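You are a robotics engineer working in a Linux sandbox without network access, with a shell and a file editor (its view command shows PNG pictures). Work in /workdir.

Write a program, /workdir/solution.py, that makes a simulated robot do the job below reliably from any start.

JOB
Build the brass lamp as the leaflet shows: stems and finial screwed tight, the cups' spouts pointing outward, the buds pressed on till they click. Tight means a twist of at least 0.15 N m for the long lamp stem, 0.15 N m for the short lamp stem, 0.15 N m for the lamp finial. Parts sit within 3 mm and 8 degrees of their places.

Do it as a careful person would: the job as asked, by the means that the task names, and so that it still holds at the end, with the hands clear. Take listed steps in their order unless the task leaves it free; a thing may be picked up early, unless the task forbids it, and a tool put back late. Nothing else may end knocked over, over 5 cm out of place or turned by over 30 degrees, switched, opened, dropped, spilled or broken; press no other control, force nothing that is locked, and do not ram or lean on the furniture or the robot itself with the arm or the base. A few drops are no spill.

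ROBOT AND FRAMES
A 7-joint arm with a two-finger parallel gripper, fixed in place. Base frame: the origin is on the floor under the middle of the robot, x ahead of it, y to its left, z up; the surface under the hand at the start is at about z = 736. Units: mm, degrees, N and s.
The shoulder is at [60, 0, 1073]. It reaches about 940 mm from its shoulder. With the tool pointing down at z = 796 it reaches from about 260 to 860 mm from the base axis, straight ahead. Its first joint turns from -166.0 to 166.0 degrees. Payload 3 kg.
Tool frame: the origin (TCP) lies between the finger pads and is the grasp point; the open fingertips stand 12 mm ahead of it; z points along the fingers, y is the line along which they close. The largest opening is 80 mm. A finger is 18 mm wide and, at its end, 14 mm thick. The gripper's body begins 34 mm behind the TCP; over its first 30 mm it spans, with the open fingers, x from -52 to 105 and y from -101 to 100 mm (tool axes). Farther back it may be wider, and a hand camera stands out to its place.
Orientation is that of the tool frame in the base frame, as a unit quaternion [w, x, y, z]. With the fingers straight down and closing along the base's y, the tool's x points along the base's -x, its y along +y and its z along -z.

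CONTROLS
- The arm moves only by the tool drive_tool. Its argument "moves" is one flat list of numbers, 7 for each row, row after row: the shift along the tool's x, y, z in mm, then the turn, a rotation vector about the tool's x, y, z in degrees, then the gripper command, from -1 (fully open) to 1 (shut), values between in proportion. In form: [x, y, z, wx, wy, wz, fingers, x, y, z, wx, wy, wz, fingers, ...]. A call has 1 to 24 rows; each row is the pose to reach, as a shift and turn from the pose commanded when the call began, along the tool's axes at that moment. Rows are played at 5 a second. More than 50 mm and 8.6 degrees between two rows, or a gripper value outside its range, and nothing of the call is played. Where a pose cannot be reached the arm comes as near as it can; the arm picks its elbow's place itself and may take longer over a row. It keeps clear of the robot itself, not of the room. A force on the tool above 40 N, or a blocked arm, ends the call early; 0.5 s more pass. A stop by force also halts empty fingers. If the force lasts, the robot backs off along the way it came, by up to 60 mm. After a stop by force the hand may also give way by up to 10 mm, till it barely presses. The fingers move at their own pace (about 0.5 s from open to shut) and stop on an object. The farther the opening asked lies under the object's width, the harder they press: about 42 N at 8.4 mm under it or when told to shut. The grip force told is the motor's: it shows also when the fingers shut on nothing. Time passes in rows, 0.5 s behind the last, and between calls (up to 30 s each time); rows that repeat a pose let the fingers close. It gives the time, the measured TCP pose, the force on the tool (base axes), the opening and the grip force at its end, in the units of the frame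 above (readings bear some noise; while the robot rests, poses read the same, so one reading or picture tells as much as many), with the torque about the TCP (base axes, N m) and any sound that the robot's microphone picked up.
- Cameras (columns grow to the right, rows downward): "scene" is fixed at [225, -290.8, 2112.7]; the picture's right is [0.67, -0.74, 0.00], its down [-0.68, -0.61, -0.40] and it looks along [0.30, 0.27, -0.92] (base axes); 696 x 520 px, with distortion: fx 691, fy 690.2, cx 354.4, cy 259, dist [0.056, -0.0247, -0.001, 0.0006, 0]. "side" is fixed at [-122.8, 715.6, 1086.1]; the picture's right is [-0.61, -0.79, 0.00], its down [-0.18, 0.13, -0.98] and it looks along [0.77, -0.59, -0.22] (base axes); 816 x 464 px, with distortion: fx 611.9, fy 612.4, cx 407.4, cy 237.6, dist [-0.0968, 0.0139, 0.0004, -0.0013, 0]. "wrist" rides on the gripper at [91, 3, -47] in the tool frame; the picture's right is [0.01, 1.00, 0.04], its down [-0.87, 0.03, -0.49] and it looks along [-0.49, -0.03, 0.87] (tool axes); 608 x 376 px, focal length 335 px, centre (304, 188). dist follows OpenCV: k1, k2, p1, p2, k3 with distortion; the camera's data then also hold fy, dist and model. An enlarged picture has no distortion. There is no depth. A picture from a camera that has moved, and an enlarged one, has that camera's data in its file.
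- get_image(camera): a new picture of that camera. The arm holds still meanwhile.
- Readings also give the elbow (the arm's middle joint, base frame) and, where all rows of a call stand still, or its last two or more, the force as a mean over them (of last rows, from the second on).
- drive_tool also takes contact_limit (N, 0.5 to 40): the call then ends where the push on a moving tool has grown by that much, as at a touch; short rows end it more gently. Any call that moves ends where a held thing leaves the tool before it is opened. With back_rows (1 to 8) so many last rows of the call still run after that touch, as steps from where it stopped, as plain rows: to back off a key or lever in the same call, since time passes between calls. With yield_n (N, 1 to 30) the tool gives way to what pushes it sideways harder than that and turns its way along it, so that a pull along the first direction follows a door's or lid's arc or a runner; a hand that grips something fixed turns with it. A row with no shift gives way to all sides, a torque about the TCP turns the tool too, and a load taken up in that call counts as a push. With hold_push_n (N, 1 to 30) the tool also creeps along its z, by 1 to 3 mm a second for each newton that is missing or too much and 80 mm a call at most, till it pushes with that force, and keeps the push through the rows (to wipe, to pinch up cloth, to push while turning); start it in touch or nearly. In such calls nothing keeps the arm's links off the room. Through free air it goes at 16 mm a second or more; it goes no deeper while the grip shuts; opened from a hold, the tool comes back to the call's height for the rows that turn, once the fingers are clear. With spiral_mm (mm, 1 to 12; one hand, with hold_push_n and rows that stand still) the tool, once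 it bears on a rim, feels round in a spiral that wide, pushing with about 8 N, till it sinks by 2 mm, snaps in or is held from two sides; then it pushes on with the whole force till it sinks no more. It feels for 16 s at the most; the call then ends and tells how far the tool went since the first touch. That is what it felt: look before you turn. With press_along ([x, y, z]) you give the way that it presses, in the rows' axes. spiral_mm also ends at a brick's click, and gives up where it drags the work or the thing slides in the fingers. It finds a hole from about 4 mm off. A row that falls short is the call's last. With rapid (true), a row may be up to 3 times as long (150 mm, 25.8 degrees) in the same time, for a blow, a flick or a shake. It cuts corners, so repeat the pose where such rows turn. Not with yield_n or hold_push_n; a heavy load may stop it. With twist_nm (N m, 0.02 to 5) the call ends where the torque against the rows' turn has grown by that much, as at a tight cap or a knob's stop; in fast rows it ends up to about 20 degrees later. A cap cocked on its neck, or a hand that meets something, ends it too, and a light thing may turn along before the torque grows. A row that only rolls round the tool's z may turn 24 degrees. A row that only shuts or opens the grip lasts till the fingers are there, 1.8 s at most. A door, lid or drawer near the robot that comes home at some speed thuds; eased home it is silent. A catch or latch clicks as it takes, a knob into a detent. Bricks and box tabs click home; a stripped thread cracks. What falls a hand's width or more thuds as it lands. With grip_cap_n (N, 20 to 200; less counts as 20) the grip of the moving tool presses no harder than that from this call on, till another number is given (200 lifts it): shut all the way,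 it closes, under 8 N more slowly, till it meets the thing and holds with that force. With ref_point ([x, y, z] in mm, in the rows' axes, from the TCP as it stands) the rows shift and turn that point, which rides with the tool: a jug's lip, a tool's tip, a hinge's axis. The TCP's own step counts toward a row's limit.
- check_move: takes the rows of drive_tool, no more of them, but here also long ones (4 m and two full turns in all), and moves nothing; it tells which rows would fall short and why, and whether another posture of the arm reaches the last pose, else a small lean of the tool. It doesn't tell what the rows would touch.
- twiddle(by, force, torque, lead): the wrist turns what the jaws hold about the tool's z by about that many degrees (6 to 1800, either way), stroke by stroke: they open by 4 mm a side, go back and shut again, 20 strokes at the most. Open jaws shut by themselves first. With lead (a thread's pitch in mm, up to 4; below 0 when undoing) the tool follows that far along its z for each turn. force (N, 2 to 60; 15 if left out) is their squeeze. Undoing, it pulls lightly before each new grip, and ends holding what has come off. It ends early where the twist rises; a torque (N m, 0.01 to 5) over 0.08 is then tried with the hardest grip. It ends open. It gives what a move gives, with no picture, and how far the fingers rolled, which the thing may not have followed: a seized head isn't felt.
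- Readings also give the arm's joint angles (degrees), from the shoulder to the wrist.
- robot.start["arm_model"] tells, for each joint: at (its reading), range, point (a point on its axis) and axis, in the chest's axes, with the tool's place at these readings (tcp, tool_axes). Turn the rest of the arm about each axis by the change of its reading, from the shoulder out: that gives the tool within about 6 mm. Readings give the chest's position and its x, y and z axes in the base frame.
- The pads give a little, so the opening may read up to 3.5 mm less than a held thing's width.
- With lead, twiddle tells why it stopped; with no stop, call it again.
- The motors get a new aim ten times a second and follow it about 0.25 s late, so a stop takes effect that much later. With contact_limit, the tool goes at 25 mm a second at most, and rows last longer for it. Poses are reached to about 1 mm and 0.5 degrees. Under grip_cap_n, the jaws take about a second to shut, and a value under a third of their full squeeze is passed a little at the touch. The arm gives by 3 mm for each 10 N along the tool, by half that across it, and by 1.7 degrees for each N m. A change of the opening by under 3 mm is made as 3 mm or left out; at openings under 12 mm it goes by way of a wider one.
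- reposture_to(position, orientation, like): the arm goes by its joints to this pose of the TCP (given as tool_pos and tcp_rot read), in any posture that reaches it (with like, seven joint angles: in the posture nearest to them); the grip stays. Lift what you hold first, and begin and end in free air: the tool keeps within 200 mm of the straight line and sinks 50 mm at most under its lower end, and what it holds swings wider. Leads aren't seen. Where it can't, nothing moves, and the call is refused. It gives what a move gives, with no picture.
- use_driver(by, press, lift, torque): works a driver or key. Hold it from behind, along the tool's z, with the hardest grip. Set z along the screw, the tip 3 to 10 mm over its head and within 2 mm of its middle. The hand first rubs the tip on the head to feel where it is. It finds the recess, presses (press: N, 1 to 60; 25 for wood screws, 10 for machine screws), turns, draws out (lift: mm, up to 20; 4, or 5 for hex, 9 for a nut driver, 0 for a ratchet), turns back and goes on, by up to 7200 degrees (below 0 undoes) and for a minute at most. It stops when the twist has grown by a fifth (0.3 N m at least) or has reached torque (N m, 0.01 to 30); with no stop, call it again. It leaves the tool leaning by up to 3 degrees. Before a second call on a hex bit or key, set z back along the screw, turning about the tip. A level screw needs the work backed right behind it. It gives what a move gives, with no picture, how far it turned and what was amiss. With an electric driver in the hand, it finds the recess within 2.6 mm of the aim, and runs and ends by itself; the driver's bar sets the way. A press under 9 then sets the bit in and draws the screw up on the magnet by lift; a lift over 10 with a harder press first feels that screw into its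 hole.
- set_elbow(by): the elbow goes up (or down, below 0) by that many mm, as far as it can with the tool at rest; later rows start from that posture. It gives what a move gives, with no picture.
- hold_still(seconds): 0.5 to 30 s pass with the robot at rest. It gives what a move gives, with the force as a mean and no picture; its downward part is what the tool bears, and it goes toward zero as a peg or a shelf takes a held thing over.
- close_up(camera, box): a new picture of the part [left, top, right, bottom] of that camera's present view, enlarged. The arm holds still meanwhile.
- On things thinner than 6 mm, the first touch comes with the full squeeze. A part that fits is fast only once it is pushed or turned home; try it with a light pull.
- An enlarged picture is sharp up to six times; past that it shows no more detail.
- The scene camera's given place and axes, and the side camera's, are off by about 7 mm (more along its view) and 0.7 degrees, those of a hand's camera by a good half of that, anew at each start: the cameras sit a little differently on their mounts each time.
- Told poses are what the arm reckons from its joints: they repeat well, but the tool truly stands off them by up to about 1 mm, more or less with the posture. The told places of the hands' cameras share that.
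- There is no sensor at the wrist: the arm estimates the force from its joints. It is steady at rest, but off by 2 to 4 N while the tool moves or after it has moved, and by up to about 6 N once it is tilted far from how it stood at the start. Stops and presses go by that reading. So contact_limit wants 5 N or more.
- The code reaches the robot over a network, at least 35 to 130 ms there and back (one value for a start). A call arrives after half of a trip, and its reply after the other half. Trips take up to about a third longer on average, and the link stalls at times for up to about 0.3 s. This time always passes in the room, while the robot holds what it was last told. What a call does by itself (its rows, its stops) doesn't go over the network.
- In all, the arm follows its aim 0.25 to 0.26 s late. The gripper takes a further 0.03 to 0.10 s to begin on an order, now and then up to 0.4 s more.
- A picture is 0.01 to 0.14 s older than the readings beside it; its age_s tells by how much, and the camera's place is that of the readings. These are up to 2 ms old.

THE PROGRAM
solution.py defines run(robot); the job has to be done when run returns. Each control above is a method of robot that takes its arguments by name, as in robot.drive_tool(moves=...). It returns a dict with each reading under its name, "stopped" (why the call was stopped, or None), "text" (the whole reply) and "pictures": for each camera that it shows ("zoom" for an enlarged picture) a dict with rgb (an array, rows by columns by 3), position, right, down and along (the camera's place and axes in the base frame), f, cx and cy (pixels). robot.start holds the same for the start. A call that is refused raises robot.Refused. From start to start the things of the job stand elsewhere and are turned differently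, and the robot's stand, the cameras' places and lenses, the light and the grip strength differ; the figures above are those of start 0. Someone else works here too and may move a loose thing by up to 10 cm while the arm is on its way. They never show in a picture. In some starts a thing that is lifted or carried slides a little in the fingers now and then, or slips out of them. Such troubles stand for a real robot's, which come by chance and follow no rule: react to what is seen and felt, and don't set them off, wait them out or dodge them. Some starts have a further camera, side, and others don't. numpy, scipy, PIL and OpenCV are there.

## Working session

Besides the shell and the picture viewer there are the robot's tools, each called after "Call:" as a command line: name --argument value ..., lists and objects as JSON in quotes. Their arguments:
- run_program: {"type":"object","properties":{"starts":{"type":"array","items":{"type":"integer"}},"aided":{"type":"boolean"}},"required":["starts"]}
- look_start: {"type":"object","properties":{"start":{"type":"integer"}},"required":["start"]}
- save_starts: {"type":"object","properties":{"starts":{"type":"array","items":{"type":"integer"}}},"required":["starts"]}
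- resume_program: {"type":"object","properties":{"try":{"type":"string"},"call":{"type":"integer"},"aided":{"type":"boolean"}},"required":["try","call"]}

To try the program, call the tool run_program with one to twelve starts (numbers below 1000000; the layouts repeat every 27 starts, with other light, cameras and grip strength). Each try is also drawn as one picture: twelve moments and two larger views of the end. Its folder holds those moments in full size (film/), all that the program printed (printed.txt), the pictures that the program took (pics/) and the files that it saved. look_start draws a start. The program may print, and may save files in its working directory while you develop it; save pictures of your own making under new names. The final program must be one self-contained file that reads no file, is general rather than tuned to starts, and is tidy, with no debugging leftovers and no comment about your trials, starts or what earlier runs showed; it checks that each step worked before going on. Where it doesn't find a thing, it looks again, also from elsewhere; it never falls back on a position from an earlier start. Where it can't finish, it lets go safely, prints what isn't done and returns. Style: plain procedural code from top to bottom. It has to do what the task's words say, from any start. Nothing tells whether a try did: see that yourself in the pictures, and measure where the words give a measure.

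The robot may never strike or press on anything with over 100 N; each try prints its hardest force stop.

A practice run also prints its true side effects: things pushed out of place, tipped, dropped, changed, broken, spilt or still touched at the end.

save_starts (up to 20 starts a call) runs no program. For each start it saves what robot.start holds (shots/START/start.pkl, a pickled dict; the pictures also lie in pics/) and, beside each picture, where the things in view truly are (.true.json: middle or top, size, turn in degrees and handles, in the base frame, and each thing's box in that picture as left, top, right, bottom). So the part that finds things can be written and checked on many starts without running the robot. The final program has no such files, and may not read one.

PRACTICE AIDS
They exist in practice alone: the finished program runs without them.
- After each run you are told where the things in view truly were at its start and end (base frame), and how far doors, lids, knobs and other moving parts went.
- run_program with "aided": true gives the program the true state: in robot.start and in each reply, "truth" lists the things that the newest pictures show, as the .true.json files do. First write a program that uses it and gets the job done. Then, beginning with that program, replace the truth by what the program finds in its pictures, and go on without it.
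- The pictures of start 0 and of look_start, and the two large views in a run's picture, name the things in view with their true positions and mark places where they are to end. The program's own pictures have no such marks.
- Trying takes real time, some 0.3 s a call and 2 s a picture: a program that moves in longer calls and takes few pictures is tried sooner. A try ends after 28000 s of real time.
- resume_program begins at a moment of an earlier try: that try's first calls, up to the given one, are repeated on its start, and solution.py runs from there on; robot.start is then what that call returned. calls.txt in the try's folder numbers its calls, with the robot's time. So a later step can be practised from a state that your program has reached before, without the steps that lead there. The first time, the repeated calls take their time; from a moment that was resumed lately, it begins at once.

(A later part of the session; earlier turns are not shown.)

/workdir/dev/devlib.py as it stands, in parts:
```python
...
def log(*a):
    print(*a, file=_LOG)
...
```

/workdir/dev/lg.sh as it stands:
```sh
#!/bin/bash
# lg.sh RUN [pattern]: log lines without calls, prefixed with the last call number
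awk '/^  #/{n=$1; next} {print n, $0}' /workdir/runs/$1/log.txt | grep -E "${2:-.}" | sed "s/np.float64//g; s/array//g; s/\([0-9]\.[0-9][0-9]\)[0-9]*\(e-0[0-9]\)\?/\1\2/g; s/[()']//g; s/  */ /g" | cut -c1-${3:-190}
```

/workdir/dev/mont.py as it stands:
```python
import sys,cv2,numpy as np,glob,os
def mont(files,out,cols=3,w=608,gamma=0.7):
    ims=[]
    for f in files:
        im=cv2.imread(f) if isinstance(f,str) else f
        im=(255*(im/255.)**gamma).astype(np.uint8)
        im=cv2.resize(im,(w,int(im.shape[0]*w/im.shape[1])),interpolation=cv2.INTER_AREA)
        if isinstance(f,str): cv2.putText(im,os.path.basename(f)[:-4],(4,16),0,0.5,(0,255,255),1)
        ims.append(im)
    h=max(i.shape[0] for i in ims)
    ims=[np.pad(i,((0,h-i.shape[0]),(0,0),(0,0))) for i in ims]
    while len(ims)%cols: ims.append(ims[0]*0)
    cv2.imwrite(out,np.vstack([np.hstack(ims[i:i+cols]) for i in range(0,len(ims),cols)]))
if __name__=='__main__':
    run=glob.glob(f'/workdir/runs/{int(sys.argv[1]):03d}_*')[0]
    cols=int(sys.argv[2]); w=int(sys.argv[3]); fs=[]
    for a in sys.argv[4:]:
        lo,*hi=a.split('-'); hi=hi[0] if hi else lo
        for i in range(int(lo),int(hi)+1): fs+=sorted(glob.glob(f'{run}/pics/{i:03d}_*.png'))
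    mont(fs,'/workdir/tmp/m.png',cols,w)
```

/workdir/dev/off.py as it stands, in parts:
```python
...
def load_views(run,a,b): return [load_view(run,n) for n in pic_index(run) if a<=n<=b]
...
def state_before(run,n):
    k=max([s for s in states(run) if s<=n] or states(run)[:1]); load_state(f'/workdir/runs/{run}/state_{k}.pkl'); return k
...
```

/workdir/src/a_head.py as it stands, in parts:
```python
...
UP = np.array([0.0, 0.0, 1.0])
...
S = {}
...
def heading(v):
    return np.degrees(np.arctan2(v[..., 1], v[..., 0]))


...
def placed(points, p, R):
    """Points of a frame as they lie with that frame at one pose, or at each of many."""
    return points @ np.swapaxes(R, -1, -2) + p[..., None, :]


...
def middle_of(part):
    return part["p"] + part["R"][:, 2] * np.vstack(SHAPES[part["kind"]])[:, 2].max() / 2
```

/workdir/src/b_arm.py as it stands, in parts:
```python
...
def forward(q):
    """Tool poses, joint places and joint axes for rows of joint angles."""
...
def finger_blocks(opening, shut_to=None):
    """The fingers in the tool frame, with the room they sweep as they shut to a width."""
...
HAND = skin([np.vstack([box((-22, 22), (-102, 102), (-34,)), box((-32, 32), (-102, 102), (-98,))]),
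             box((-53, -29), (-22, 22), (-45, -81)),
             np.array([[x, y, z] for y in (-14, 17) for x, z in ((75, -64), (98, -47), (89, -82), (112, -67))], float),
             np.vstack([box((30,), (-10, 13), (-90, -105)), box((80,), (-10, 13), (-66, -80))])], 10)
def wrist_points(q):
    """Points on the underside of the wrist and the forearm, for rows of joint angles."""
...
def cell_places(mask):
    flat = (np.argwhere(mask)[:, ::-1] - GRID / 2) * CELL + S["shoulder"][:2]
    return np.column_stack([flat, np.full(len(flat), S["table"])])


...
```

Call:
run_program --starts '[100,101,102,103,104,105,106,107]'

```text
start 100: the program ran to its end; ended at 619 s after 359 calls; force stops 0; side effects: none; picture: runs/015_start100/film.png
truly, at the start (base frame, mm): lamp foot middle [531.0, 319.0, 772.0], turned -121.0 degrees; round drip dish middle [785.0, 234.0, 754.0], turned 123.0 degrees; five-armed lamp branch middle [466.0, 702.0, 762.0], turned 39.0 degrees; five-lipped oil bowl middle [926.0, 91.0, 755.0], turned 38.0 degrees; spouted oil cup middle [608.0, 125.0, 754.0], turned -50.0 degrees; spouted oil cup middle [662.0, 51.0, 754.0], turned 78.0 degrees; spouted oil cup middle [674.0, -60.0, 749.0], turned 162.0 degrees; spouted oil cup middle [639.0, 191.0, 754.0], turned 103.0 degrees; spouted oil cup middle [755.0, -11.0, 754.0], turned 152.0 degrees; long lamp stem middle [368.0, 343.0, 754.0], turned -80.0 degrees; short lamp stem middle [485.0, 504.0, 783.0], turned 86.0 degrees; lamp finial middle [608.0, 576.0, 760.0], turned -115.0 degrees; lamp bud middle [591.0, 186.0, 754.0], turned -2.0 degrees; lamp bud middle [751.0, 81.0, 754.0], turned -146.0 degrees; lamp bud middle [857.0, 62.0, 754.0], turned -176.0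 degrees; lamp bud middle [663.0, 255.0, 746.0], turned 128.0 degrees
truly, at the end (base frame, mm): lamp foot middle [531.0, 319.0, 772.0], turned -121.0 degrees; round drip dish middle [531.0, 320.0, 786.0], turned 117.0 degrees; five-armed lamp branch middle [466.0, 702.0, 762.0], turned 39.0 degrees; five-lipped oil bowl middle [926.0, 91.0, 755.0], turned 38.0 degrees; spouted oil cup middle [608.0, 125.0, 754.0], turned -50.0 degrees; spouted oil cup middle [662.0, 51.0, 754.0], turned 78.0 degrees; spouted oil cup middle [674.0, -60.0, 749.0], turned 162.0 degrees; spouted oil cup middle [639.0, 191.0, 754.0], turned 103.0 degrees; spouted oil cup middle [755.0, -11.0, 754.0], turned 152.0 degrees; long lamp stem middle [231.0, 472.0, 753.0], turned -171.0 degrees; short lamp stem middle [485.0, 504.0, 783.0], turned 86.0 degrees; lamp finial middle [608.0, 576.0, 760.0], turned -115.0 degrees; lamp bud middle [591.0, 186.0, 754.0], turned -2.0 degrees; lamp bud middle [751.0, 81.0, 754.0], turned -146.0 degrees; lamp bud middle [857.0, 62.0, 754.0], turned -176.0 degrees; lamp bud middle [535.0, 0.0, 746.0], turned 148.0 degrees
Trying again: something has come to lie on a free spot
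Trying again: something has come to lie on a free spot
Trying again: something has come to lie on a free spot
Trying again: something has come to lie on a free spot
Trying again: something has come to lie on a free spot
Trying again: something has come to lie on a free spot
Trying again: something has come to lie on a free spot
Trying again: something has come to lie on a free spot
Trying again: something has come to lie on a free spot
Trying again: something has come to lie on a free spot
Trying again: something has come to lie on a free spot
Not done: a long stem isn't mounted; a branch isn't mounted; a short stem isn't mounted; a cup isn't mounted; a cup isn't mounted; a cup isn't mounted; a cup isn't mounted; a cup isn't mounted; a bud isn't mounted; a bud isn't mounted; a bud isn't mounted; a bud isn't mounted; a bud isn't mounted; a bowl isn't mounted; a finial isn't mounted

start 101: the program ran to its end; ended at 1644 s after 925 calls; force stops 0; side effects: none; picture: runs/015_start101/film.png
truly, at the start (base frame, mm): lamp foot middle [527.0, 431.0, 765.0], turned 131.0 degrees; round drip dish middle [731.0, 354.0, 748.0], turned 127.0 degrees; five-armed lamp branch middle [350.0, 768.0, 755.0], turned -49.0 degrees; five-lipped oil bowl middle [877.0, 263.0, 747.0], turned -145.0 degrees; spouted oil cup middle [540.0, 222.0, 747.0], turned -128.0 degrees; spouted oil cup middle [608.0, 2.0, 739.0], turned -47.0 degrees; spouted oil cup middle [705.0, 14.0, 739.0], turned 165.0 degrees; spouted oil cup middle [624.0, 246.0, 747.0], turned 40.0 degrees; spouted oil cup middle [701.0, 193.0, 747.0], turned 116.0 degrees; long lamp stem middle [313.0, 511.0, 755.0], turned -168.0 degrees; short lamp stem middle [382.0, 558.0, 776.0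], turned 13.0 degrees; lamp finial middle [662.0, 529.0, 746.0], turned -56.0 degrees; lamp bud middle [652.0, 334.0, 751.0], turned 127.0 degrees; lamp bud middle [518.0, 321.0, 740.0], turned -141.0 degrees; lamp bud middle [774.0, 158.0, 748.0], turned -109.0 degrees; lamp bud middle [599.0, 341.0, 748.0], turned -154.0 degrees
truly, at the end (base frame, mm): lamp foot middle [527.0, 431.0, 765.0], turned 131.0 degrees; round drip dish middle [527.0, 432.0, 780.0], turned 116.0 degrees; five-armed lamp branch middle [526.0, 424.0, 862.0], turned 171.0 degrees; five-lipped oil bowl middle [526.0, 431.0, 920.0], turned 96.0 degrees; spouted oil cup middle [596.0, 395.0, 865.0], turned -27.0 degrees; spouted oil cup middle [451.0, 419.0, 865.0], turned -172.0 degrees; spouted oil cup middle [515.0, 354.0, 865.0], turned -99.0 degrees; spouted oil cup middle [492.0, 499.0, 865.0], turned 117.0 degrees; spouted oil cup middle [582.0, 485.0, 865.0], turned 44.0 degrees; long lamp stem middle [527.0, 431.0, 833.0], turned 33.0 degrees; short lamp stem middle [527.0, 431.0, 903.0], turned -90.0 degrees; lamp finial middle [527.0, 431.0, 956.0], turned 118.0 degrees; lamp bud middle [456.0, 419.0, 880.0], turned 7.0 degrees; lamp bud middle [515.0, 359.0, 880.0], turned 36.0 degrees; lamp bud middle [494.0, 495.0, 880.0], turned -62.0 degrees; lamp bud middle [591.0, 398.0, 880.0], turned -5.0 degrees
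Trying again: the fingers met something on their way to the long stem
Trying again: the fingers missed the cup
The lamp is built.

start 102: the program ran to its end; ended at 2064 s after 1330 calls; force stops 6, the hardest at 59 N; side effects: none; picture: runs/015_start102/film.png
truly, at the start (base frame, mm): lamp foot middle [536.0, 184.0, 771.0], turned 119.0 degrees; round drip dish middle [781.0, 40.0, 754.0], turned 105.0 degrees; five-armed lamp branch middle [561.0, 555.0, 761.0], turned -122.0 degrees; five-lipped oil bowl middle [816.0, -92.0, 754.0], turned 105.0 degrees; spouted oil cup middle [598.0, -87.0, 753.0], turned -9.0 degrees; spouted oil cup middle [456.0, -128.0, 745.0], turned -39.0 degrees; spouted oil cup middle [539.0, -230.0, 745.0], turned 151.0 degrees; spouted oil cup middle [633.0, 15.0, 753.0], turned 165.0 degrees; spouted oil cup middle [728.0, -241.0, 745.0], turned -153.0 degrees; long lamp stem middle [423.0, 347.0, 753.0], turned -95.0 degrees; short lamp stem middle [551.0, 359.0, 782.0], turned -124.0 degrees; lamp finial middle [752.0, 251.0, 752.0], turned 47.0 degrees; lamp bud middle [683.0, -81.0, 754.0], turned 48.0 degrees; lamp bud middle [713.0, 3.0, 757.0], turned 105.0 degrees; lamp bud middle [726.0, -46.0, 757.0], turned 105.0 degrees; lamp bud middle [902.0, -135.0, 749.0], turned 15.0 degrees
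truly, at the end (base frame, mm): lamp foot middle [534.0, 182.0, 771.0], turned 118.0 degrees; round drip dish middle [535.0, 182.0, 786.0], turned 130.0 degrees; five-armed lamp branch middle [532.0, 176.0, 868.0], turned 152.0 degrees; five-lipped oil bowl middle [535.0, 182.0, 926.0], turned 10.0 degrees; spouted oil cup middle [524.0, 258.0, 871.0], turned 97.0 degrees; spouted oil cup middle [604.0, 216.0, 871.0], turned 27.0 degrees; spouted oil cup middle [589.0, 127.0, 871.0], turned -45.0 degrees; spouted oil cup middle [499.0, 114.0, 871.0], turned -118.0 degrees; spouted oil cup middle [459.0, 194.0, 871.0], turned 171.0 degrees; long lamp stem middle [534.0, 182.0, 839.0], turned 14.0 degrees; short lamp stem middle [534.0, 182.0, 909.0], turned 126.0 degrees; lamp finial middle [534.0, 182.0, 969.0], turned -82.0 degrees; lamp bud middle [524.0, 253.0, 886.0], turned 98.0 degrees; lamp bud middle [502.0, 118.0, 886.0], turned 176.0 degrees; lamp bud middle [464.0, 194.0, 886.0], turned -14.0 degrees; lamp bud middle [585.0, 130.0, 886.0], turned 152.0 degrees
Trying again: a move was cut short: stopped in row 2: the arm was blocked; the commanded pose is now the measured one
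Trying again: the finial didn't go on
Trying again: a move was cut short: stopped in row 3: the force on the tool passed its limit at 42 N (the readings are from after the stop); the commanded pose is now the measured one
Trying again: the finial left the fingers
Trying again: a move was cut short: stopped in row 7: the force on the tool passed its limit at 54 N (the readings are from after the stop); the commanded pose is now the measured one
Trying again: a move was cut short: stopped in row 7: the force on the tool passed its limit at 44 N (the readings are from after the stop); the commanded pose is now the measured one
Trying again: no finial is to be found
Trying again: a move was cut short: stopped in row 8: the force on the tool passed its limit at 40 N (the readings are from after the stop); the commanded pose is now the measured one
Trying again: no finial is to be found
Trying again: a move was cut short: stopped in row 8: the force on the tool passed its limit at 40 N (the readings are from after the stop); the commanded pose is now the measured one
Trying again: the arm fell short of a pose
Trying again: a move was cut short: stopped in row 7: the force on the tool passed its limit at 59 N (the readings are from after the stop); the commanded pose is now the measured one
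Not done: a finial isn't mounted

start 103: the program ran to its end; ended at 1834 s after 1073 calls; force stops 0; side effects: none; picture: runs/015_start103/film.png
truly, at the start (base frame, mm): lamp foot middle [598.0, 397.0, 774.0], turned 124.0 degrees; round drip dish middle [788.0, 299.0, 756.0], turned 122.0 degrees; five-armed lamp branch middle [463.0, 690.0, 763.0], turned -51.0 degrees; five-lipped oil bowl middle [890.0, 143.0, 757.0], turned 31.0 degrees; spouted oil cup middle [522.0, 147.0, 748.0], turned -85.0 degrees; spouted oil cup middle [700.0, 78.0, 756.0], turned -160.0 degrees; spouted oil cup middle [784.0, -6.0, 748.0], turned 52.0 degrees; spouted oil cup middle [668.0, 181.0, 756.0], turned -127.0 degrees; spouted oil cup middle [636.0, -22.0, 748.0], turned 154.0 degrees; long lamp stem middle [513.0, 468.0, 755.0], turned -67.0 degrees; short lamp stem middle [507.0, 539.0, 785.0], turned 7.0 degrees; lamp finial middle [683.0, 505.0, 754.0], turned 68.0 degrees; lamp bud middle [601.0, 204.0, 756.0], turned 146.0 degrees; lamp bud middle [628.0, 276.0, 756.0], turned -95.0 degrees; lamp bud middle [761.0, 201.0, 759.0], turned 122.0 degrees; lamp bud middle [771.0, 102.0, 756.0], turned -108.0 degrees
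truly, at the end (base frame, mm): lamp foot middle [597.0, 397.0, 774.0], turned 124.0 degrees; round drip dish middle [597.0, 398.0, 788.0], turned 107.0 degrees; five-armed lamp branch middle [604.0, 393.0, 870.0], turned -122.0 degrees; five-lipped oil bowl middle [597.0, 396.0, 929.0], turned -122.0 degrees; spouted oil cup middle [521.0, 391.0, 874.0], turned -176.0 degrees; spouted oil cup middle [579.0, 322.0, 874.0], turned -104.0 degrees; spouted oil cup middle [569.0, 468.0, 874.0], turned 111.0 degrees; spouted oil cup middle [663.0, 356.0, 874.0], turned -32.0 degrees; spouted oil cup middle [657.0, 446.0, 874.0], turned 40.0 degrees; long lamp stem middle [597.0, 397.0, 841.0], turned -111.0 degrees; short lamp stem middle [597.0, 397.0, 912.0], turned -104.0 degrees; lamp finial middle [683.0, 505.0, 754.0], turned 68.0 degrees; lamp bud middle [580.0, 327.0, 888.0], turned -85.0 degrees; lamp bud middle [571.0, 464.0, 888.0], turned 107.0 degrees; lamp bud middle [526.0, 392.0, 888.0], turned 7.0 degrees; lamp bud middle [659.0, 359.0, 888.0], turned -47.0 degrees
Trying again: the hand can't get at the finial
Trying again: the hand can't get at the finial
Trying again: the hand can't get at the finial
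Trying again: the hand can't get at the finial
Trying again: the hand can't get at the finial
Trying again: the hand can't get at the finial
Trying again: the hand can't get at the finial
Trying again: the hand can't get at the finial
Trying again: the hand can't get at the finial
Trying again: the hand can't get at the finial
Trying again: the hand can't get at the finial
Trying again: the hand can't get at the finial
Not done: a finial isn't mounted

start 104: the program ran to its end; ended at 1578 s after 866 calls; force stops 0; side effects: none; picture: runs/015_start104/film.png
truly, at the start (base frame, mm): lamp foot middle [496.0, 443.0, 780.0], turned 153.0 degrees; round drip dish middle [741.0, 342.0, 763.0], turned 130.0 degrees; five-armed lamp branch middle [334.0, 713.0, 770.0], turned -21.0 degrees; five-lipped oil bowl middle [852.0, 223.0, 763.0], turned -76.0 degrees; spouted oil cup middle [553.0, 230.0, 762.0], turned 24.0 degrees; spouted oil cup middle [561.0, 91.0, 754.0], turned 160.0 degrees; spouted oil cup middle [673.0, 95.0, 762.0], turned -4.0 degrees; spouted oil cup middle [639.0, 170.0, 762.0], turned -41.0 degrees; spouted oil cup middle [757.0, 101.0, 762.0], turned -50.0 degrees; long lamp stem middle [305.0, 503.0, 770.0], turned -137.0 degrees; short lamp stem middle [379.0, 528.0, 791.0], turned -128.0 degrees; lamp finial middle [531.0, 614.0, 769.0], turned -11.0 degrees; lamp bud middle [663.0, 317.0, 766.0], turned 130.0 degrees; lamp bud middle [653.0, 247.0, 763.0], turned 39.0 degrees; lamp bud middle [751.0, 172.0, 763.0], turned -145.0 degrees; lamp bud middle [760.0, 203.0, 766.0], turned 130.0 degrees
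truly, at the end (base frame, mm): lamp foot middle [495.0, 443.0, 780.0], turned 153.0 degrees; round drip dish middle [496.0, 443.0, 795.0], turned 123.0 degrees; five-armed lamp branch middle [502.0, 441.0, 877.0], turned -109.0 degrees; five-lipped oil bowl middle [494.0, 442.0, 935.0], turned 175.0 degrees; spouted oil cup middle [451.0, 506.0, 880.0], turned 125.0 degrees; spouted oil cup middle [493.0, 366.0, 880.0], turned -91.0 degrees; spouted oil cup middle [542.0, 505.0, 880.0], turned 53.0 degrees; spouted oil cup middle [568.0, 417.0, 880.0], turned -20.0 degrees; spouted oil cup middle [421.0, 420.0, 880.0], turned -163.0 degrees; long lamp stem middle [495.0, 443.0, 848.0], turned 82.0 degrees; short lamp stem middle [495.0, 443.0, 918.0], turned 135.0 degrees; lamp finial middle [495.0, 443.0, 971.0], turned -118.0 degrees; lamp bud middle [493.0, 371.0, 895.0], turned -118.0 degrees; lamp bud middle [563.0, 419.0, 895.0], turned 0.0 degrees; lamp bud middle [539.0, 500.0, 895.0], turned 32.0 degrees; lamp bud middle [426.0, 422.0, 895.0], turned 38.0 degrees
Trying again: the long stem isn't lying as it was
Trying again: the finial didn't go on
The lamp is built.

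start 105: the program ran to its end; ended at 1580 s after 854 calls; force stops 0; side effects: none; picture: runs/015_start105/film.png
truly, at the start (base frame, mm): lamp foot middle [609.0, -12.0, 780.0], turned -180.0 degrees; round drip dish middle [719.0, -227.0, 763.0], turned 81.0 degrees; five-armed lamp branch middle [719.0, 327.0, 770.0], turned 83.0 degrees; five-lipped oil bowl middle [727.0, -438.0, 763.0], turned -145.0 degrees; spouted oil cup middle [556.0, -236.0, 762.0], turned 129.0 degrees; spouted oil cup middle [360.0, -388.0, 754.0], turned 5.0 degrees; spouted oil cup middle [349.0, -235.0, 754.0], turned 142.0 degrees; spouted oil cup middle [452.0, -230.0, 754.0], turned -46.0 degrees; spouted oil cup middle [442.0, -442.0, 754.0], turned -78.0 degrees; long lamp stem middle [560.0, 119.0, 770.0], turned -110.0 degrees; short lamp stem middle [659.0, 157.0, 767.0], turned 93.0 degrees; lamp finial middle [767.0, 159.0, 769.0], turned 54.0 degrees; lamp bud middle [588.0, -182.0, 763.0], turned 176.0 degrees; lamp bud middle [562.0, -135.0, 763.0], turned 38.0 degrees; lamp bud middle [497.0, -154.0, 763.0], turned 159.0 degrees; lamp bud middle [571.0, -378.0, 763.0], turned -55.0 degrees
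truly, at the end (base frame, mm): lamp foot middle [608.0, -12.0, 780.0], turned 180.0 degrees; round drip dish middle [609.0, -12.0, 795.0], turned 67.0 degrees; five-armed lamp branch middle [610.0, -6.0, 877.0], turned -12.0 degrees; five-lipped oil bowl middle [607.0, -11.0, 935.0], turned 131.0 degrees; spouted oil cup middle [640.0, -82.0, 880.0], turned -66.0 degrees; spouted oil cup middle [624.0, 64.0, 880.0], turned 78.0 degrees; spouted oil cup middle [551.0, -64.0, 880.0], turned -138.0 degrees; spouted oil cup middle [685.0, -3.0, 880.0], turned 6.0 degrees; spouted oil cup middle [541.0, 26.0, 880.0], turned 151.0 degrees; long lamp stem middle [608.0, -12.0, 848.0], turned -27.0 degrees; short lamp stem middle [608.0, -12.0, 918.0], turned 106.0 degrees; lamp finial middle [608.0, -12.0, 971.0], turned -106.0 degrees; lamp bud middle [546.0, 24.0, 895.0], turned 97.0 degrees; lamp bud middle [638.0, -78.0, 895.0], turned -54.0 degrees; lamp bud middle [555.0, -61.0, 895.0], turned -9.0 degrees; lamp bud middle [680.0, -4.0, 895.0], turned 161.0 degrees
The lamp is built.

start 106: the program ran to its end; ended at 2045 s after 1194 calls; force stops 0; side effects: none; picture: runs/015_start106/film.png
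truly, at the start (base frame, mm): lamp foot middle [625.0, 82.0, 782.0], turned 105.0 degrees; round drip dish middle [780.0, -77.0, 764.0], turned 99.0 degrees; five-armed lamp branch middle [579.0, 417.0, 772.0], turned 53.0 degrees; five-lipped oil bowl middle [869.0, -272.0, 764.0], turned 15.0 degrees; spouted oil cup middle [593.0, -133.0, 764.0], turned 172.0 degrees; spouted oil cup middle [531.0, -352.0, 756.0], turned 135.0 degrees; spouted oil cup middle [671.0, -241.0, 764.0], turned 6.0 degrees; spouted oil cup middle [632.0, -75.0, 764.0], turned 5.0 degrees; spouted oil cup middle [622.0, -357.0, 756.0], turned 42.0 degrees; long lamp stem middle [632.0, 204.0, 764.0], turned -21.0 degrees; short lamp stem middle [588.0, 284.0, 769.0], turned 112.0 degrees; lamp finial middle [789.0, 116.0, 762.0], turned -146.0 degrees; lamp bud middle [701.0, -57.0, 767.0], turned 99.0 degrees; lamp bud middle [709.0, -106.0, 767.0], turned 99.0 degrees; lamp bud middle [721.0, -223.0, 764.0], turned -132.0 degrees; lamp bud middle [731.0, -289.0, 764.0], turned -154.0 degrees
truly, at the end (base frame, mm): lamp foot middle [625.0, 82.0, 782.0], turned 103.0 degrees; round drip dish middle [625.0, 83.0, 796.0], turned 87.0 degrees; five-armed lamp branch middle [625.0, 88.0, 879.0], turned -2.0 degrees; five-lipped oil bowl middle [624.0, 81.0, 937.0], turned -146.0 degrees; spouted oil cup middle [667.0, 17.0, 882.0], turned -56.0 degrees; spouted oil cup middle [577.0, 21.0, 882.0], turned -128.0 degrees; spouted oil cup middle [627.0, 159.0, 882.0], turned 87.0 degrees; spouted oil cup middle [552.0, 108.0, 882.0], turned 159.0 degrees; spouted oil cup middle [699.0, 103.0, 882.0], turned 15.0 degrees; long lamp stem middle [625.0, 82.0, 849.0], turned -31.0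 degrees; short lamp stem middle [625.0, 82.0, 920.0], turned -77.0 degrees; lamp finial middle [789.0, 116.0, 762.0], turned -146.0 degrees; lamp bud middle [580.0, 25.0, 897.0], turned 177.0 degrees; lamp bud middle [557.0, 106.0, 897.0], turned -17.0 degrees; lamp bud middle [694.0, 101.0, 897.0], turned -2.0 degrees; lamp bud middle [627.0, 153.0, 897.0], turned -103.0 degrees
Trying again: the hand can't get at the finial
Trying again: the hand can't get at the finial
Trying again: the hand can't get at the finial
Trying again: the hand can't get at the finial
Trying again: the hand can't get at the finial
Trying again: the hand can't get at the finial
Trying again: the hand can't get at the finial
Trying again: the hand can't get at the finial
Trying again: the hand can't get at the finial
Trying again: the hand can't get at the finial
Trying again: the hand can't get at the finial
Not done: a finial isn't mounted

start 107: the program ran to its end; ended at 2033 s after 1337 calls; force stops 0; side effects: none; picture: runs/015_start107/film.png
truly, at the start (base frame, mm): lamp foot middle [529.0, 114.0, 766.0], turned 22.0 degrees; round drip dish middle [745.0, -10.0, 748.0], turned 101.0 degrees; five-armed lamp branch middle [544.0, 428.0, 755.0], turned 157.0 degrees; five-lipped oil bowl middle [791.0, -162.0, 749.0], turned 116.0 degrees; spouted oil cup middle [394.0, -60.0, 740.0], turned 86.0 degrees; spouted oil cup middle [646.0, -262.0, 740.0], turned 106.0 degrees; spouted oil cup middle [540.0, -313.0, 740.0], turned 154.0 degrees; spouted oil cup middle [600.0, -73.0, 748.0], turned 59.0 degrees; spouted oil cup middle [633.0, -142.0, 748.0], turned 4.0 degrees; long lamp stem middle [457.0, 249.0, 752.0], turned -31.0 degrees;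 short lamp stem middle [581.0, 295.0, 752.0], turned 177.0 degrees; lamp finial middle [705.0, 140.0, 746.0], turned 104.0 degrees; lamp bud middle [666.0, 6.0, 751.0], turned 101.0 degrees; lamp bud middle [565.0, 21.0, 748.0], turned 115.0 degrees; lamp bud middle [538.0, -31.0, 748.0], turned 28.0 degrees; lamp bud middle [711.0, -186.0, 748.0], turned -94.0 degrees
truly, at the end (base frame, mm): lamp foot middle [528.0, 113.0, 766.0], turned -7.0 degrees; round drip dish middle [529.0, 113.0, 780.0], turned 57.0 degrees; five-armed lamp branch middle [522.0, 115.0, 862.0], turned 73.0 degrees; five-lipped oil bowl middle [791.0, -162.0, 749.0], turned 116.0 degrees; spouted oil cup middle [602.0, 138.0, 866.0], turned 19.0 degrees; spouted oil cup middle [483.0, 50.0, 866.0], turned -126.0 degrees; spouted oil cup middle [455.0, 136.0, 866.0], turned 163.0 degrees; spouted oil cup middle [527.0, 190.0, 866.0], turned 91.0 degrees; spouted oil cup middle [575.0, 50.0, 866.0], turned -54.0 degrees; long lamp stem middle [528.0, 113.0, 833.0], turned 173.0 degrees; short lamp stem middle [528.0, 113.0, 904.0], turned 65.0 degrees; lamp finial middle [705.0, 140.0, 746.0], turned 104.0 degrees; lamp bud middle [460.0, 134.0, 880.0], turned 62.0 degrees; lamp bud middle [527.0, 185.0, 880.0], turned 104.0 degrees; lamp bud middle [578.0, -135.0, 748.0], turned 41.0 degrees; lamp bud middle [487.0, 54.0, 880.0], turned -33.0 degrees
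Trying again: the bud left the fingers
Trying again: the fingers missed the cup
Trying again: the bud left the fingers
Not done: a bud isn't mounted; a bowl isn't mounted; a finial isn't mounted
```

```bash
cd /workdir; for n in 100 101 102 103 104 105 106 107; do dev/lg.sh 015_start$n "calibrated" 160; done; dev/lg.sh 015_start102 "MISHAP|finial|bowl" 210 | grep -v "^#[0-9]* finial\|^#[0-9]* bowl\|recognise" | head -50
```

```text
#36 calibrated [531.57 319.55 739.87] [ 3.31 2.74 -7.1 ] [ 0.09 0.32 -0.38] [0.95 0.94 0.98 0.99 0.98 0.97 0.95]
#36 calibrated [527.51 430.61 734.26] [0.81 1.93 1.46] [0.35 0.16 0.11] [0.95 0.92 0.97 0.88 0.99 0.97 0.9 ]
#38 calibrated [535.46 184.67 739.19] [ 0.38 -2.36 2.48] [ 0.12 0.08 -0.24] [0.96 0.96 0.98 0.97 0.98 0.97 0.92]
#34 calibrated [598.04 397.06 741.42] [-0.5 2.47 3.6 ] [0.08 0.03 0.16] [0.94 0.94 0.95 0.98 0.98 0.89]
#36 calibrated [494.93 443.22 747.56] [2.01 1.41 3.09] [ 0.12 -0.08 0.07] [0.9 0.94 0.91 0.99 0.97 0.98 0.94]
#38 calibrated [608.54 -11.69 747.41] [5.1 1.75 2.39] [-0.69 0.4 -0.13] [0.96 0.96 0.95 0.98 0.94 0.98 0.94]
#36 calibrated [625.14 81.79 750.84] [ 2.54 -1.15 -4.43] [-0.12 -0.19 0.17] [0.94 0.93 0.98 0.97 0.95 0.86 0.89]
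#36 calibrated [528.88 113.84 732.5 ] [-1.86 3.39 -3.15] [ 0.05 -0.18 0.21] [0.95 0.95 0.98 0.99 0.98 0.98 0.95]
#130 PICK finial [730.74 270.69 750.32] tilt 90 score 0.93 {p: [749.54, 251.06, 761.63], width: 26.6, regrasps: 2, cost: 226.60, jaws: 38.6} 31.67
#136 HOLD finial [ 0.05 -0.21 -0.79] [-0. -0. 0.] 0.84 -> 0.96 taken
#136 HOLD finial [-0.12 -0.3 -0.7 ] [ 0.03 -0.71 0.54] 0.84 -> 0.96 
#136 SET DOWN finial {p: [462.49, 435.65, 772.29], width: 27.8, spot: [464.39, 436.55, 747.19], regrasps: 1, cost: 316.75, jaws: 39.8} lean 31.67 tilt 89.59
#549 MISHAP a move was cut short: stopped in row 2: the arm was blocked; the commanded pose is now the measured one [pick_up, look_round, line, play]
#699 PICK bowl [816.04 -91.83 747.25] tilt 0 score 0.96 {p: [816.04, -91.83, 767.75], width: 22, regrasps: 0, cost: -39.98, jaws: 34} 3.19e-06
#705 HOLD bowl [-0.3 -0.25 0.23] [ 0. 0. -0.] 0.74 -> 0.78 taken
#705 HOLD bowl [-0.29 -0.11 0.63] [ 0.56 1.28 -1.35] 0.74 -> 0.82 
#712 SLIP ON bowl -0.1 [ 0.14 -0.29 0.13]
#720 TWIST bowl [-0.17 -0.24 -0.43] 1.3 score 0.96 yaw -79.4
#728 PICK finial [444.16 454.88 759.58] tilt 90 score 0.87 {p: [462.82, 437.65, 768.54], width: 26.6, regrasps: 1, cost: 88.64, jaws: 38.6} 27.67
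#734 HOLD finial [ 0. -0.25 -0.65] [ 0. -0. -0.] 0.81 -> 1.00 taken
#734 HOLD finial [ 0.1 -0.26 -0.74] [-0. -0.43 0.37] 0.81 -> 1.00 
#734 SET DOWN finial {p: [361.82, 429.03, 768.02], width: 28.1, spot: [361. , 424.13, 739.19], regrasps: 0, cost: 41.80, jaws: 40.1} lean 53.25 tilt 8.50
#753 PICK finial [360.89 423.3 738.51] tilt 0 score 0.95 {p: [360.89, 423.3 , 765.51], width: 26.6, regrasps: 0, cost: -39.99, jaws: 38.6} 4.82e-06
#759 HOLD finial [-0.06 0.26 -0.47] [-0. 0. 0.] 0.69 -> 0.76 taken
#759 HOLD finial [-0.56 0.22 -0.25] [-0.12 1.07 2.46] 0.69 -> 0.77 
#766 SLIP ON finial 7.7 [ 0.53 1.26 -7.71]
#767 SPIRAL finial 7.6 [ 0.61 1.4 -7.61]
#768 SPIRAL finial 7.6 [ 0.68 1.04 -7.62]
#768 MISHAP the finial didnt go on [mount, slip_on]
#770 MISHAP a move was cut short: stopped in row 3: the force on the tool passed its limit at 42 N the readings are from after the stop; the commanded pose is now the measured one [recover, relocate_lamp, look_
#772 MISHAP the finial left the fingers [recover, relocate_lamp, look_from_above, go_and_look, travel, play]
#829 MISHAP a move was cut short: stopped in row 7: the force on the tool passed its limit at 54 N the readings are from after the stop; the commanded pose is now the measured one [survey, look_over, go_and_loo
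#885 MISHAP a move was cut short: stopped in row 7: the force on the tool passed its limit at 44 N the readings are from after the stop; the commanded pose is now the measured one [survey, look_over, go_and_loo
#999 STOCK [finial]
#999 MISHAP no finial is to be found [choose_part]
#1049 MISHAP a move was cut short: stopped in row 8: the force on the tool passed its limit at 40 N the readings are from after the stop; the commanded pose is now the measured one [survey, look_over, go_and_lo
#1169 STOCK [finial]
#1169 MISHAP no finial is to be found [choose_part]
#1220 MISHAP a move was cut short: stopped in row 8: the force on the tool passed its limit at 40 N the readings are from after the stop; the commanded pose is now the measured one [survey, look_over, go_and_lo
#1270 MISHAP the arm fell short of a pose [survey, look_over, go_and_look, travel]
#1326 MISHAP a move was cut short: stopped in row 7: the force on the tool passed its limit at 59 N the readings are from after the stop; the commanded pose is now the measured one [survey, look_over, go_and_lo
```

```bash
cd /workdir && cat > dev/c.sh <<'EOF'
#!/bin/bash
# c.sh RUN FROM TO [width]: calls
awk -v a=$2 -v b=$3 '/^  #/{n=substr($1,2)+0} n>=a && n<=b' /workdir/runs/$1/log.txt | grep -v "get_image\|close_up" | sed 's/ T=\[[^]]*\]//; s/; the commanded pose is now the measured one//; s/drive_tool//; s/ mF=\[[^]]*\]//' | cut -c1-${4:-260}
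EOF
chmod +x dev/c.sh; dev/c.sh 015_start102 764 773; echo; dev/c.sh 015_start102 546 550; for n in 101 102 103 104 105 106 107; do dev/lg.sh 015_start$n "SLIP ON (finial|long|short)|SPIRAL" 60 | tr '\n' ';'; echo; done
```

```text
LAMP [535.85 183.85 738.67] [ 0.4  -0.24 -0.09] turn 0.1 score 0.92
  #765  contact_limit=7 n=3 to=[-0.4,-0.4,9.0,-0.1,-0.0,-0.1,1.0] -> t=1266.3 p=[535.3,183.7,975.0] F=[-1.4,0.5,0.4] op=26.1 gf=39.1 q=[34,0,-13,132,0,46,-3] hardest press of base,trunk or arm so far=39 N stops so far=2
  #766  contact_limit=7 n=10 to=[-0.0,-0.1,19.0,-0.0,-0.0,0.1,1.0] -> stopped=stopped in row 5: TOUCH the tool got t=1267.9 p=[534.5,184.4,968.6] F=[-2.1,0.7,0.8] op=25.8 gf=39.0 q=[34,1,-13,133,0,45,-3] hardest press of base,trunk or arm so far=39 N stops so 
SLIP ON finial 7.7 [ 0.53  1.26 -7.71]
  #767  hold_push_n=9 spiral_mm=3 press_along=[0.0010931702837546303,0.004334709955144046,0.9999900075842437] n=5 to=[0.0,0.0,0.0,0.0,0.0,0.0,1.0] -> t=1285.1 p=[534.4,184.5,968.5] F=[-0.7,0.1,5.1] op=25.8 gf=39.1 q=[33,1,-12,133,0,45,-2] the tool went since t
SPIRAL finial 7.6 [ 0.61  1.4  -7.61]
  #768  hold_push_n=9 spiral_mm=5 press_along=[0.0019594774459942795,0.00040430484585377377,0.999997998490862] n=5 to=[0.0,0.0,0.0,0.0,0.0,0.0,1.0] -> stopped=stopped in row 5: it sank and bears again,or is held from two sides t=1291.1 p=[534.4,184.1,968.5] F=
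SPIRAL finial 7.6 [ 0.68  1.04 -7.62]
MISHAP the finial didn't go on ['mount', 'slip_on']
  #769  contact_limit=7 n=15 to=[-1.0,0.1,-70.0,0.0,0.0,0.0,1.0] -> stopped=stopped in row 2: TOUCH the tool got t=1292.2 p=[534.4,184.3,968.5] F=[1.5,4.3,-2.9] op=25.8 gf=38.7 q=[33,1,-11,134,0,44,-2] hardest press of base,trunk or arm so far=39 N stops so fa
  #770  n=17 to=[10.7,-34.0,-168.2,-16.9,20.9,80.8,1.0] -> stopped=stopped in row 3: the force on the tool passed its limit at 42 N (the readings are from after the stop) t=1293.2 p=[532.3,181.2,981.5] F=[1.4,0.2,-4.4] op=25.5 gf=38.8 q=[32,0,-11,133,0,46,-2] 
MISHAP a move was cut short: stopped in row 3: the force on the tool passed its limit at 42 N (the readings are from after the stop) ['recover', 'relocate_lamp', 'look_from_above', 'go_and_look', 'travel', 'play']
  #771  contact_limit=7 n=15 to=[-0.8,0.3,-70.0,0.0,0.0,0.0,1.0] -> stopped=stopped in row 2: TOUCH the tool got t=1294.3 p=[532.3,181.2,981.5] F=[0.9,-0.4,-3.3] op=25.2 gf=39.0 q=[32,0,-11,133,0,46,-2] hardest press of base,trunk or arm so far=39 N stops so f
  #772  n=17 to=[8.5,-31.5,-155.2,-17.0,20.5,80.6,1.0] -> stopped=stopped in row 3: the held thing left the tool t=1295.4 p=[532.1,181.4,1040.5] F=[-0.7,-0.6,-1.1] op=0.0 gf=29.2 q=[32,-5,-11,129,-1,55,-1] hardest press of base,trunk or arm so far=39 N stops s
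MISHAP the finial left the fingers ['recover', 'relocate_lamp', 'look_from_above', 'go_and_look', 'travel', 'play']
  #773  n=2 to=[0.0,0.0,0.0,0.0,0.0,0.0,0.8] -> t=1296.5 p=[532.2,181.3,1040.3] F=[-1.0,-0.9,-0.6] op=6.0 gf=0.1 q=[32,-5,-11,129,-1,55,-1] hardest press of base,trunk or arm so far=39 N stops so far=3,the hardest at 42 N

  #546  n=4 to=[-0.1,0.3,-70.0,0.0,0.0,0.0,0.3] -> t=965.7 p=[524.5,255.8,964.7] F=[-0.3,0.1,-0.9] op=26.7 gf=0.0 q=[-3,5,32,129,-4,45,103]
CHECKPOINT 546 built 13 cpu 47
  #547  n=19 to=[-512.9,0.7,105.6,-12.8,41.7,33.3,-0.5] -> t=970.4 p=[693.1,-228.5,859.2] F=[-0.7,0.3,1.0] op=59.7 gf=0.0 q=[-42,45,16,87,33,64,56]
  #549  n=2 to=[0.5,60.4,-0.1,-0.2,0.0,-0.1,-0.5] -> stopped=stopped in row 2: the arm was blocked t=971.6 p=[737.8,-239.1,858.0] F=[-0.4,-0.4,0.8] op=59.7 gf=0.0 q=[-39,54,15,72,31,69,61] the wrist leant on something,up to 60 N= stops so far=1
MISHAP a move was cut short: stopped in row 2: the arm was blocked ['pick_up', 'look_round', 'line', 'play']
  #550  n=2 to=[0.0,0.0,0.0,0.0,0.0,0.0,-0.6] -> t=972.8 p=[737.6,-239.1,858.1] F=[-0.8,0.2,1.0] op=65.7 gf=0.1 q=[-39,54,15,72,31,69,61] the wrist leant on something,up to 7 N= stops so far=1
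#306 SLIP ON long stem 5.4 [-0.1 0.06 -5.38];#363 SLIP ON short stem 5.2 [-0.18 0.37 -5.21];#911 SLIP ON finial 7.2 [ 0.2 0.42 -7.18];
#193 SLIP ON long stem 5.4 [ 0.46 0.77 -5.38];#248 SLIP ON short stem 4.6 [-0.15 0.54 -4.56];#766 SLIP ON finial 7.7 [ 0.53 1.26 -7.71];#767 SPIRAL finial 7.6 [ 0.61 1.4 -7.61];#768 SPIRAL finial 7.6 [ 0.68 1.04 -7.62];
#202 SLIP ON long stem 5.5 [-0.45 -0.06 -5.48];#259 SLIP ON short stem 10.6 [ -0.45 0.42 -10.64];#260 SPIRAL short stem 5.4 [ 0.49 0.71 -5.45];
#235 SLIP ON long stem 3.9 [-0.02 0.25 -3.92];#294 SLIP ON short stem 4.6 [-0.23 -0.19 -4.58];#770 SLIP ON finial 7.8 [ 0.06 -0.44 -7.77];#771 SPIRAL finial 7.8 [ 0.18 -0.5 -7.78];#772 SPIRAL finial 7.7 [-0.02 -0.48 -7.68];#850 SLIP ON finial 7.5 [-0.03 -0.12 -7.48];
#251 SLIP ON long stem 4.5 [-0.38 -0.04 -4.53];#339 SLIP ON short stem 4.5 [-0.6 0.37 -4.46];#842 SLIP ON finial 7.4 [-0.13 0.01 -7.45];
#222 SLIP ON long stem 5.0 [ 0.19 0.46 -5.04];#303 SLIP ON short stem 5.0 [-0.26 0.88 -5. ];
#236 SLIP ON long stem 5.7 [-0.22 0.39 -5.73];#343 SLIP ON short stem 5.5 [ 0.14 0.38 -5.45];
```

View /workdir/runs/015_start102/film.png

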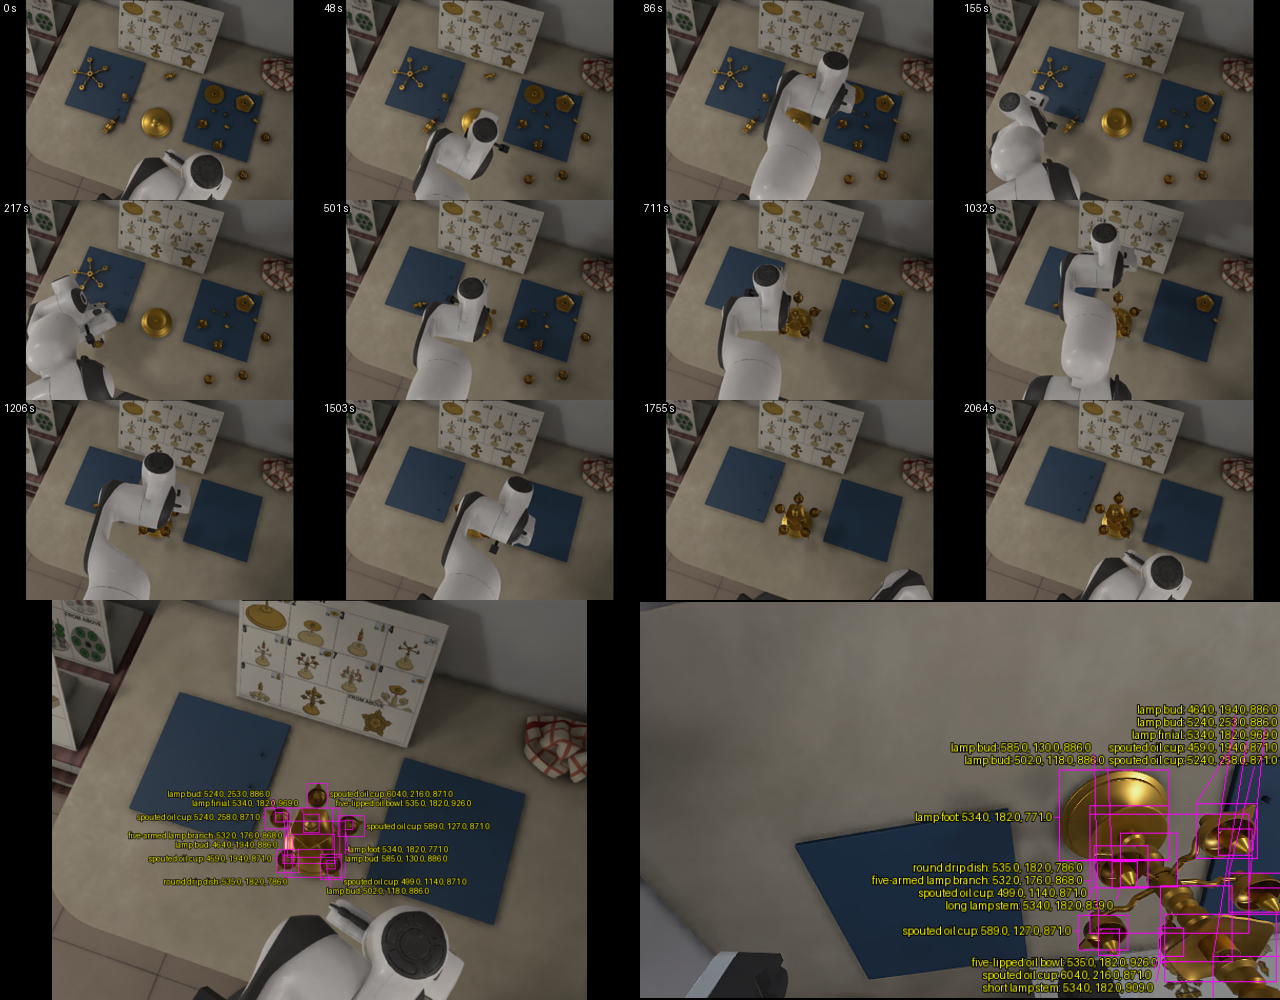

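```bash
cd /workdir && for n in 829 885 1049 1220 1269 1270 1326; do dev/c.sh 015_start102 $n $n 330 | sed 's/(the readings are from after the stop)//; s/stopped=stopped in//' | grep -v MISHAP; done; grep -l "leant\|hardest press" runs/015*/log.txt; cd dev; cat > t9.py <<'EOF'
from off import *
for n in range(100,108):
    run=f'015_start{n}'; state_before(run,70)
    L=S['leaflets']; lo=cell_places((L>0)&(L<=7)); hi=cell_places((L>100)&(L<=110))
    c=lo.mean(0); u=np.linalg.svd(lo-c,full_matrices=False)[2][0]; nn=np.cross(UP,u); nn*=np.sign(nn@(c-S['shoulder'])); u=np.cross(UP,nn)
    print(n,'normal',round(heading(nn),1),'dist',round((c-S['shoulder'])@nn),'lamp',((S['lamp']['p']-c)@np.array([nn,u]).T).round(),'far parts',sorted([(round((middle_of(p)-c)@nn),round((middle_of(p)-c)@u),p['kind']) for p in S['parts']])[-3:])
    if n==102:
        for q in ([-39,54,15,72,31,69,61],):
            w=wrist_points(np.array([q],float))[0]; k=np.argmax((w-c)@nn); print('  wrist',(w[k]-c)@nn,(w[k]-c)@u,w[k])
        import re
        for l in open(f'../runs/{run}/log.txt'):
            if 'passed its limit' in l and l.startswith('  #'):
                q=np.array([eval(re.search(r' q=(\[[^]]*\])',l)[1])],float); p,R=forward(q)[:2]
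                h=placed(np.vstack([HAND,*finger_blocks(80)]),p[0],R[0]); w=wrist_points(q)[0]
                print('  ',l.split()[0],'hand',round(((h-c)@nn).max()),((h-c)@u).min().round(),((h-c)@u).max().round(),round(h[:,2].min()-S['table']),'wrist',round(((w-c)@nn).max()))
EOF
python3 t9.py
```

```text
  #829  n=7 to=[-111.0,-5.0,-10.0,-0.0,-13.0,0.4,-1.0] ->  row 7: the force on the tool passed its limit at 54 N  t=1375.4 p=[595.4,-392.3,948.8] F=[-0.4,0.4,0.9] op=80.1 gf=0.1 q=[-12,29,-27,100,16,52,-10] hardest press of base,trunk or arm so far=39 N stops so far=4,the h
  #885  n=7 to=[-111.0,-5.0,-10.0,-0.0,-13.0,0.4,-1.0] ->  row 7: the force on the tool passed its limit at 44 N  t=1457.2 p=[596.1,-392.1,949.3] F=[0.3,-0.1,1.0] op=80.1 gf=0.0 q=[-15,28,-23,99,13,53,-9] hardest press of base,trunk or arm so far=39 N stops so far=5,the har
  #1049  n=8 to=[19.3,-143.6,-1.2,0.6,-0.0,12.4,-1.0] ->  row 8: the force on the tool passed its limit at 40 N  t=1677.3 p=[604.4,-390.5,948.6] F=[0.6,1.5,1.0] op=80.1 gf=0.1 q=[-23,27,-13,100,7,50,-6] hardest press of base,trunk or arm so far=39 N stops so far=6,the harde
  #1220  n=8 to=[18.8,-143.5,-1.1,0.6,-0.0,12.3,-1.0] ->  row 8: the force on the tool passed its limit at 40 N  t=1904.2 p=[605.3,-389.9,949.4] F=[-0.7,0.1,2.4] op=80.1 gf=0.0 q=[-25,27,-11,100,7,50,-5] hardest press of base,trunk or arm so far=39 N stops so far=7,the hard
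  #1270  n=8 to=[19.1,-143.5,-1.1,0.6,0.0,12.3,-1.0] -> t=1977.5 p=[603.9,-391.5,947.6] F=[2.9,11.6,-1.0] op=80.1 gf=0.1 q=[-24,27,-12,100,6,50,-5] hardest press of base,trunk or arm so far=39 N stops so far=7,the hardest at 54 N
  #1326  n=7 to=[-111.1,-5.2,-10.0,-0.0,-13.0,0.4,-1.0] ->  row 7: the force on the tool passed its limit at 59 N  t=2056.2 p=[598.7,-391.9,948.3] F=[-1.9,-0.3,1.1] op=80.1 gf=0.0 q=[-22,27,-15,100,8,52,-6] hardest press of base,trunk or arm so far=39 N stops so far=8,the h
runs/015_start102/log.txt
100 normal 29.7 dist 823 lamp [-255. -128.] far parts [(-77, -328, 'dish'), (-62, 57, 'finial'), (-26, -522, 'bowl')]
101 normal 38.0 dist 840 lamp [-207. -211.] far parts [(-94, -398, 'dish'), (-41, -218, 'finial'), (-35, -560, 'bowl')]
102 normal 14.6 dist 783 lamp [-276.  -66.] far parts [(-75, -404, 'bowl'), (-51, -56, 'finial'), (-2, -466, 'bud')]
  wrist -190.7141456314646 -628.1420640635008 [ 759.39 -337.73  940.59]
   #770 hand -220 -174.0 37.0 230 wrist -235
   #829 hand -259 -726.0 -540.0 202 wrist -293
   #885 hand -253 -725.0 -539.0 211 wrist -291
   #1049 hand -249 -722.0 -537.0 204 wrist -295
   #1220 hand -250 -722.0 -537.0 203 wrist -298
   #1326 hand -257 -724.0 -538.0 203 wrist -299
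103 normal 33.8 dist 860 lamp [-192. -136.] far parts [(-92, -509, 'bowl'), (-90, -323, 'dish'), (-61, -94, 'finial')]
104 normal 40.9 dist 830 lamp [-211. -111.] far parts [(-92, -348, 'dish'), (-86, -510, 'bowl'), (-73, -5, 'finial')]
105 normal -8.0 dist 775 lamp [-229. -196.] far parts [(-96, -6, 'finial'), (-91, -395, 'dish'), (-54, -601, 'bowl')]
106 normal 9.0 dist 777 lamp [-207. -162.] far parts [(-80, -343, 'dish'), (-41, -153, 'finial'), (-22, -550, 'bowl')]
107 normal 11.1 dist 755 lamp [-273. -168.] far parts [(-95, -176, 'finial'), (-86, -332, 'dish'), (-70, -490, 'bowl')]
```

```bash
cd /workdir && ls runs/015_start102/pics | head -4; cat runs/015_start102/pics/000_scene.json | cut -c1-300; echo; cat runs/015_start102/pics/000_side.json | cut -c1-300; echo; ls runs/015_start102/film; cd dev; python3 - <<'EOF'
from off import *
ims=[cv2.imread(f) for f in sorted(glob.glob('../runs/015_start102/pics/000_*.png'))]
state_before('015_start102',70)
V=load_views('015_start102',1,21)
ims+=[v['rgb'][...,::-1].copy() for v in V[:2]]
mont(ims,'../tmp/m.png',2,700)
EOF
```

```text
000_scene.json
000_scene.png
000_side.json
000_side.png
{"position": [375.0, 38.1, 1873.0], "right": [0.5467, -0.8373, 0.0], "down": [-0.8107, -0.5294, -0.25], "along": [0.2093, 0.1367, -0.9682], "f": 689.4, "cx": 350.7, "cy": 271.9, "fy": 690.7, "dist": [0.037, -0.012, -0.0008, 0.0004, 0], "model": "radial", "age_s": 0.073}

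{"position": [-86.4, 891.3, 1151.8], "right": [-0.7257, -0.6881, 0.0], "down": [-0.2232, 0.2354, -0.9459], "along": [0.6509, -0.6864, -0.3243], "f": 611.9, "cx": 424.7, "cy": 218.1, "fy": 610.7, "dist": [-0.0351, 0.0, 0.0005, 0.0009, 0], "model": "radial", "age_s": 0.072}

00_0s.png
01_48s.png
02_86s.png
03_155s.png
04_217s.png
05_501s.png
06_711s.png
07_1032s.png
08_1206s.png
09_1503s.png
10_1755s.png
11_2064s.png
```

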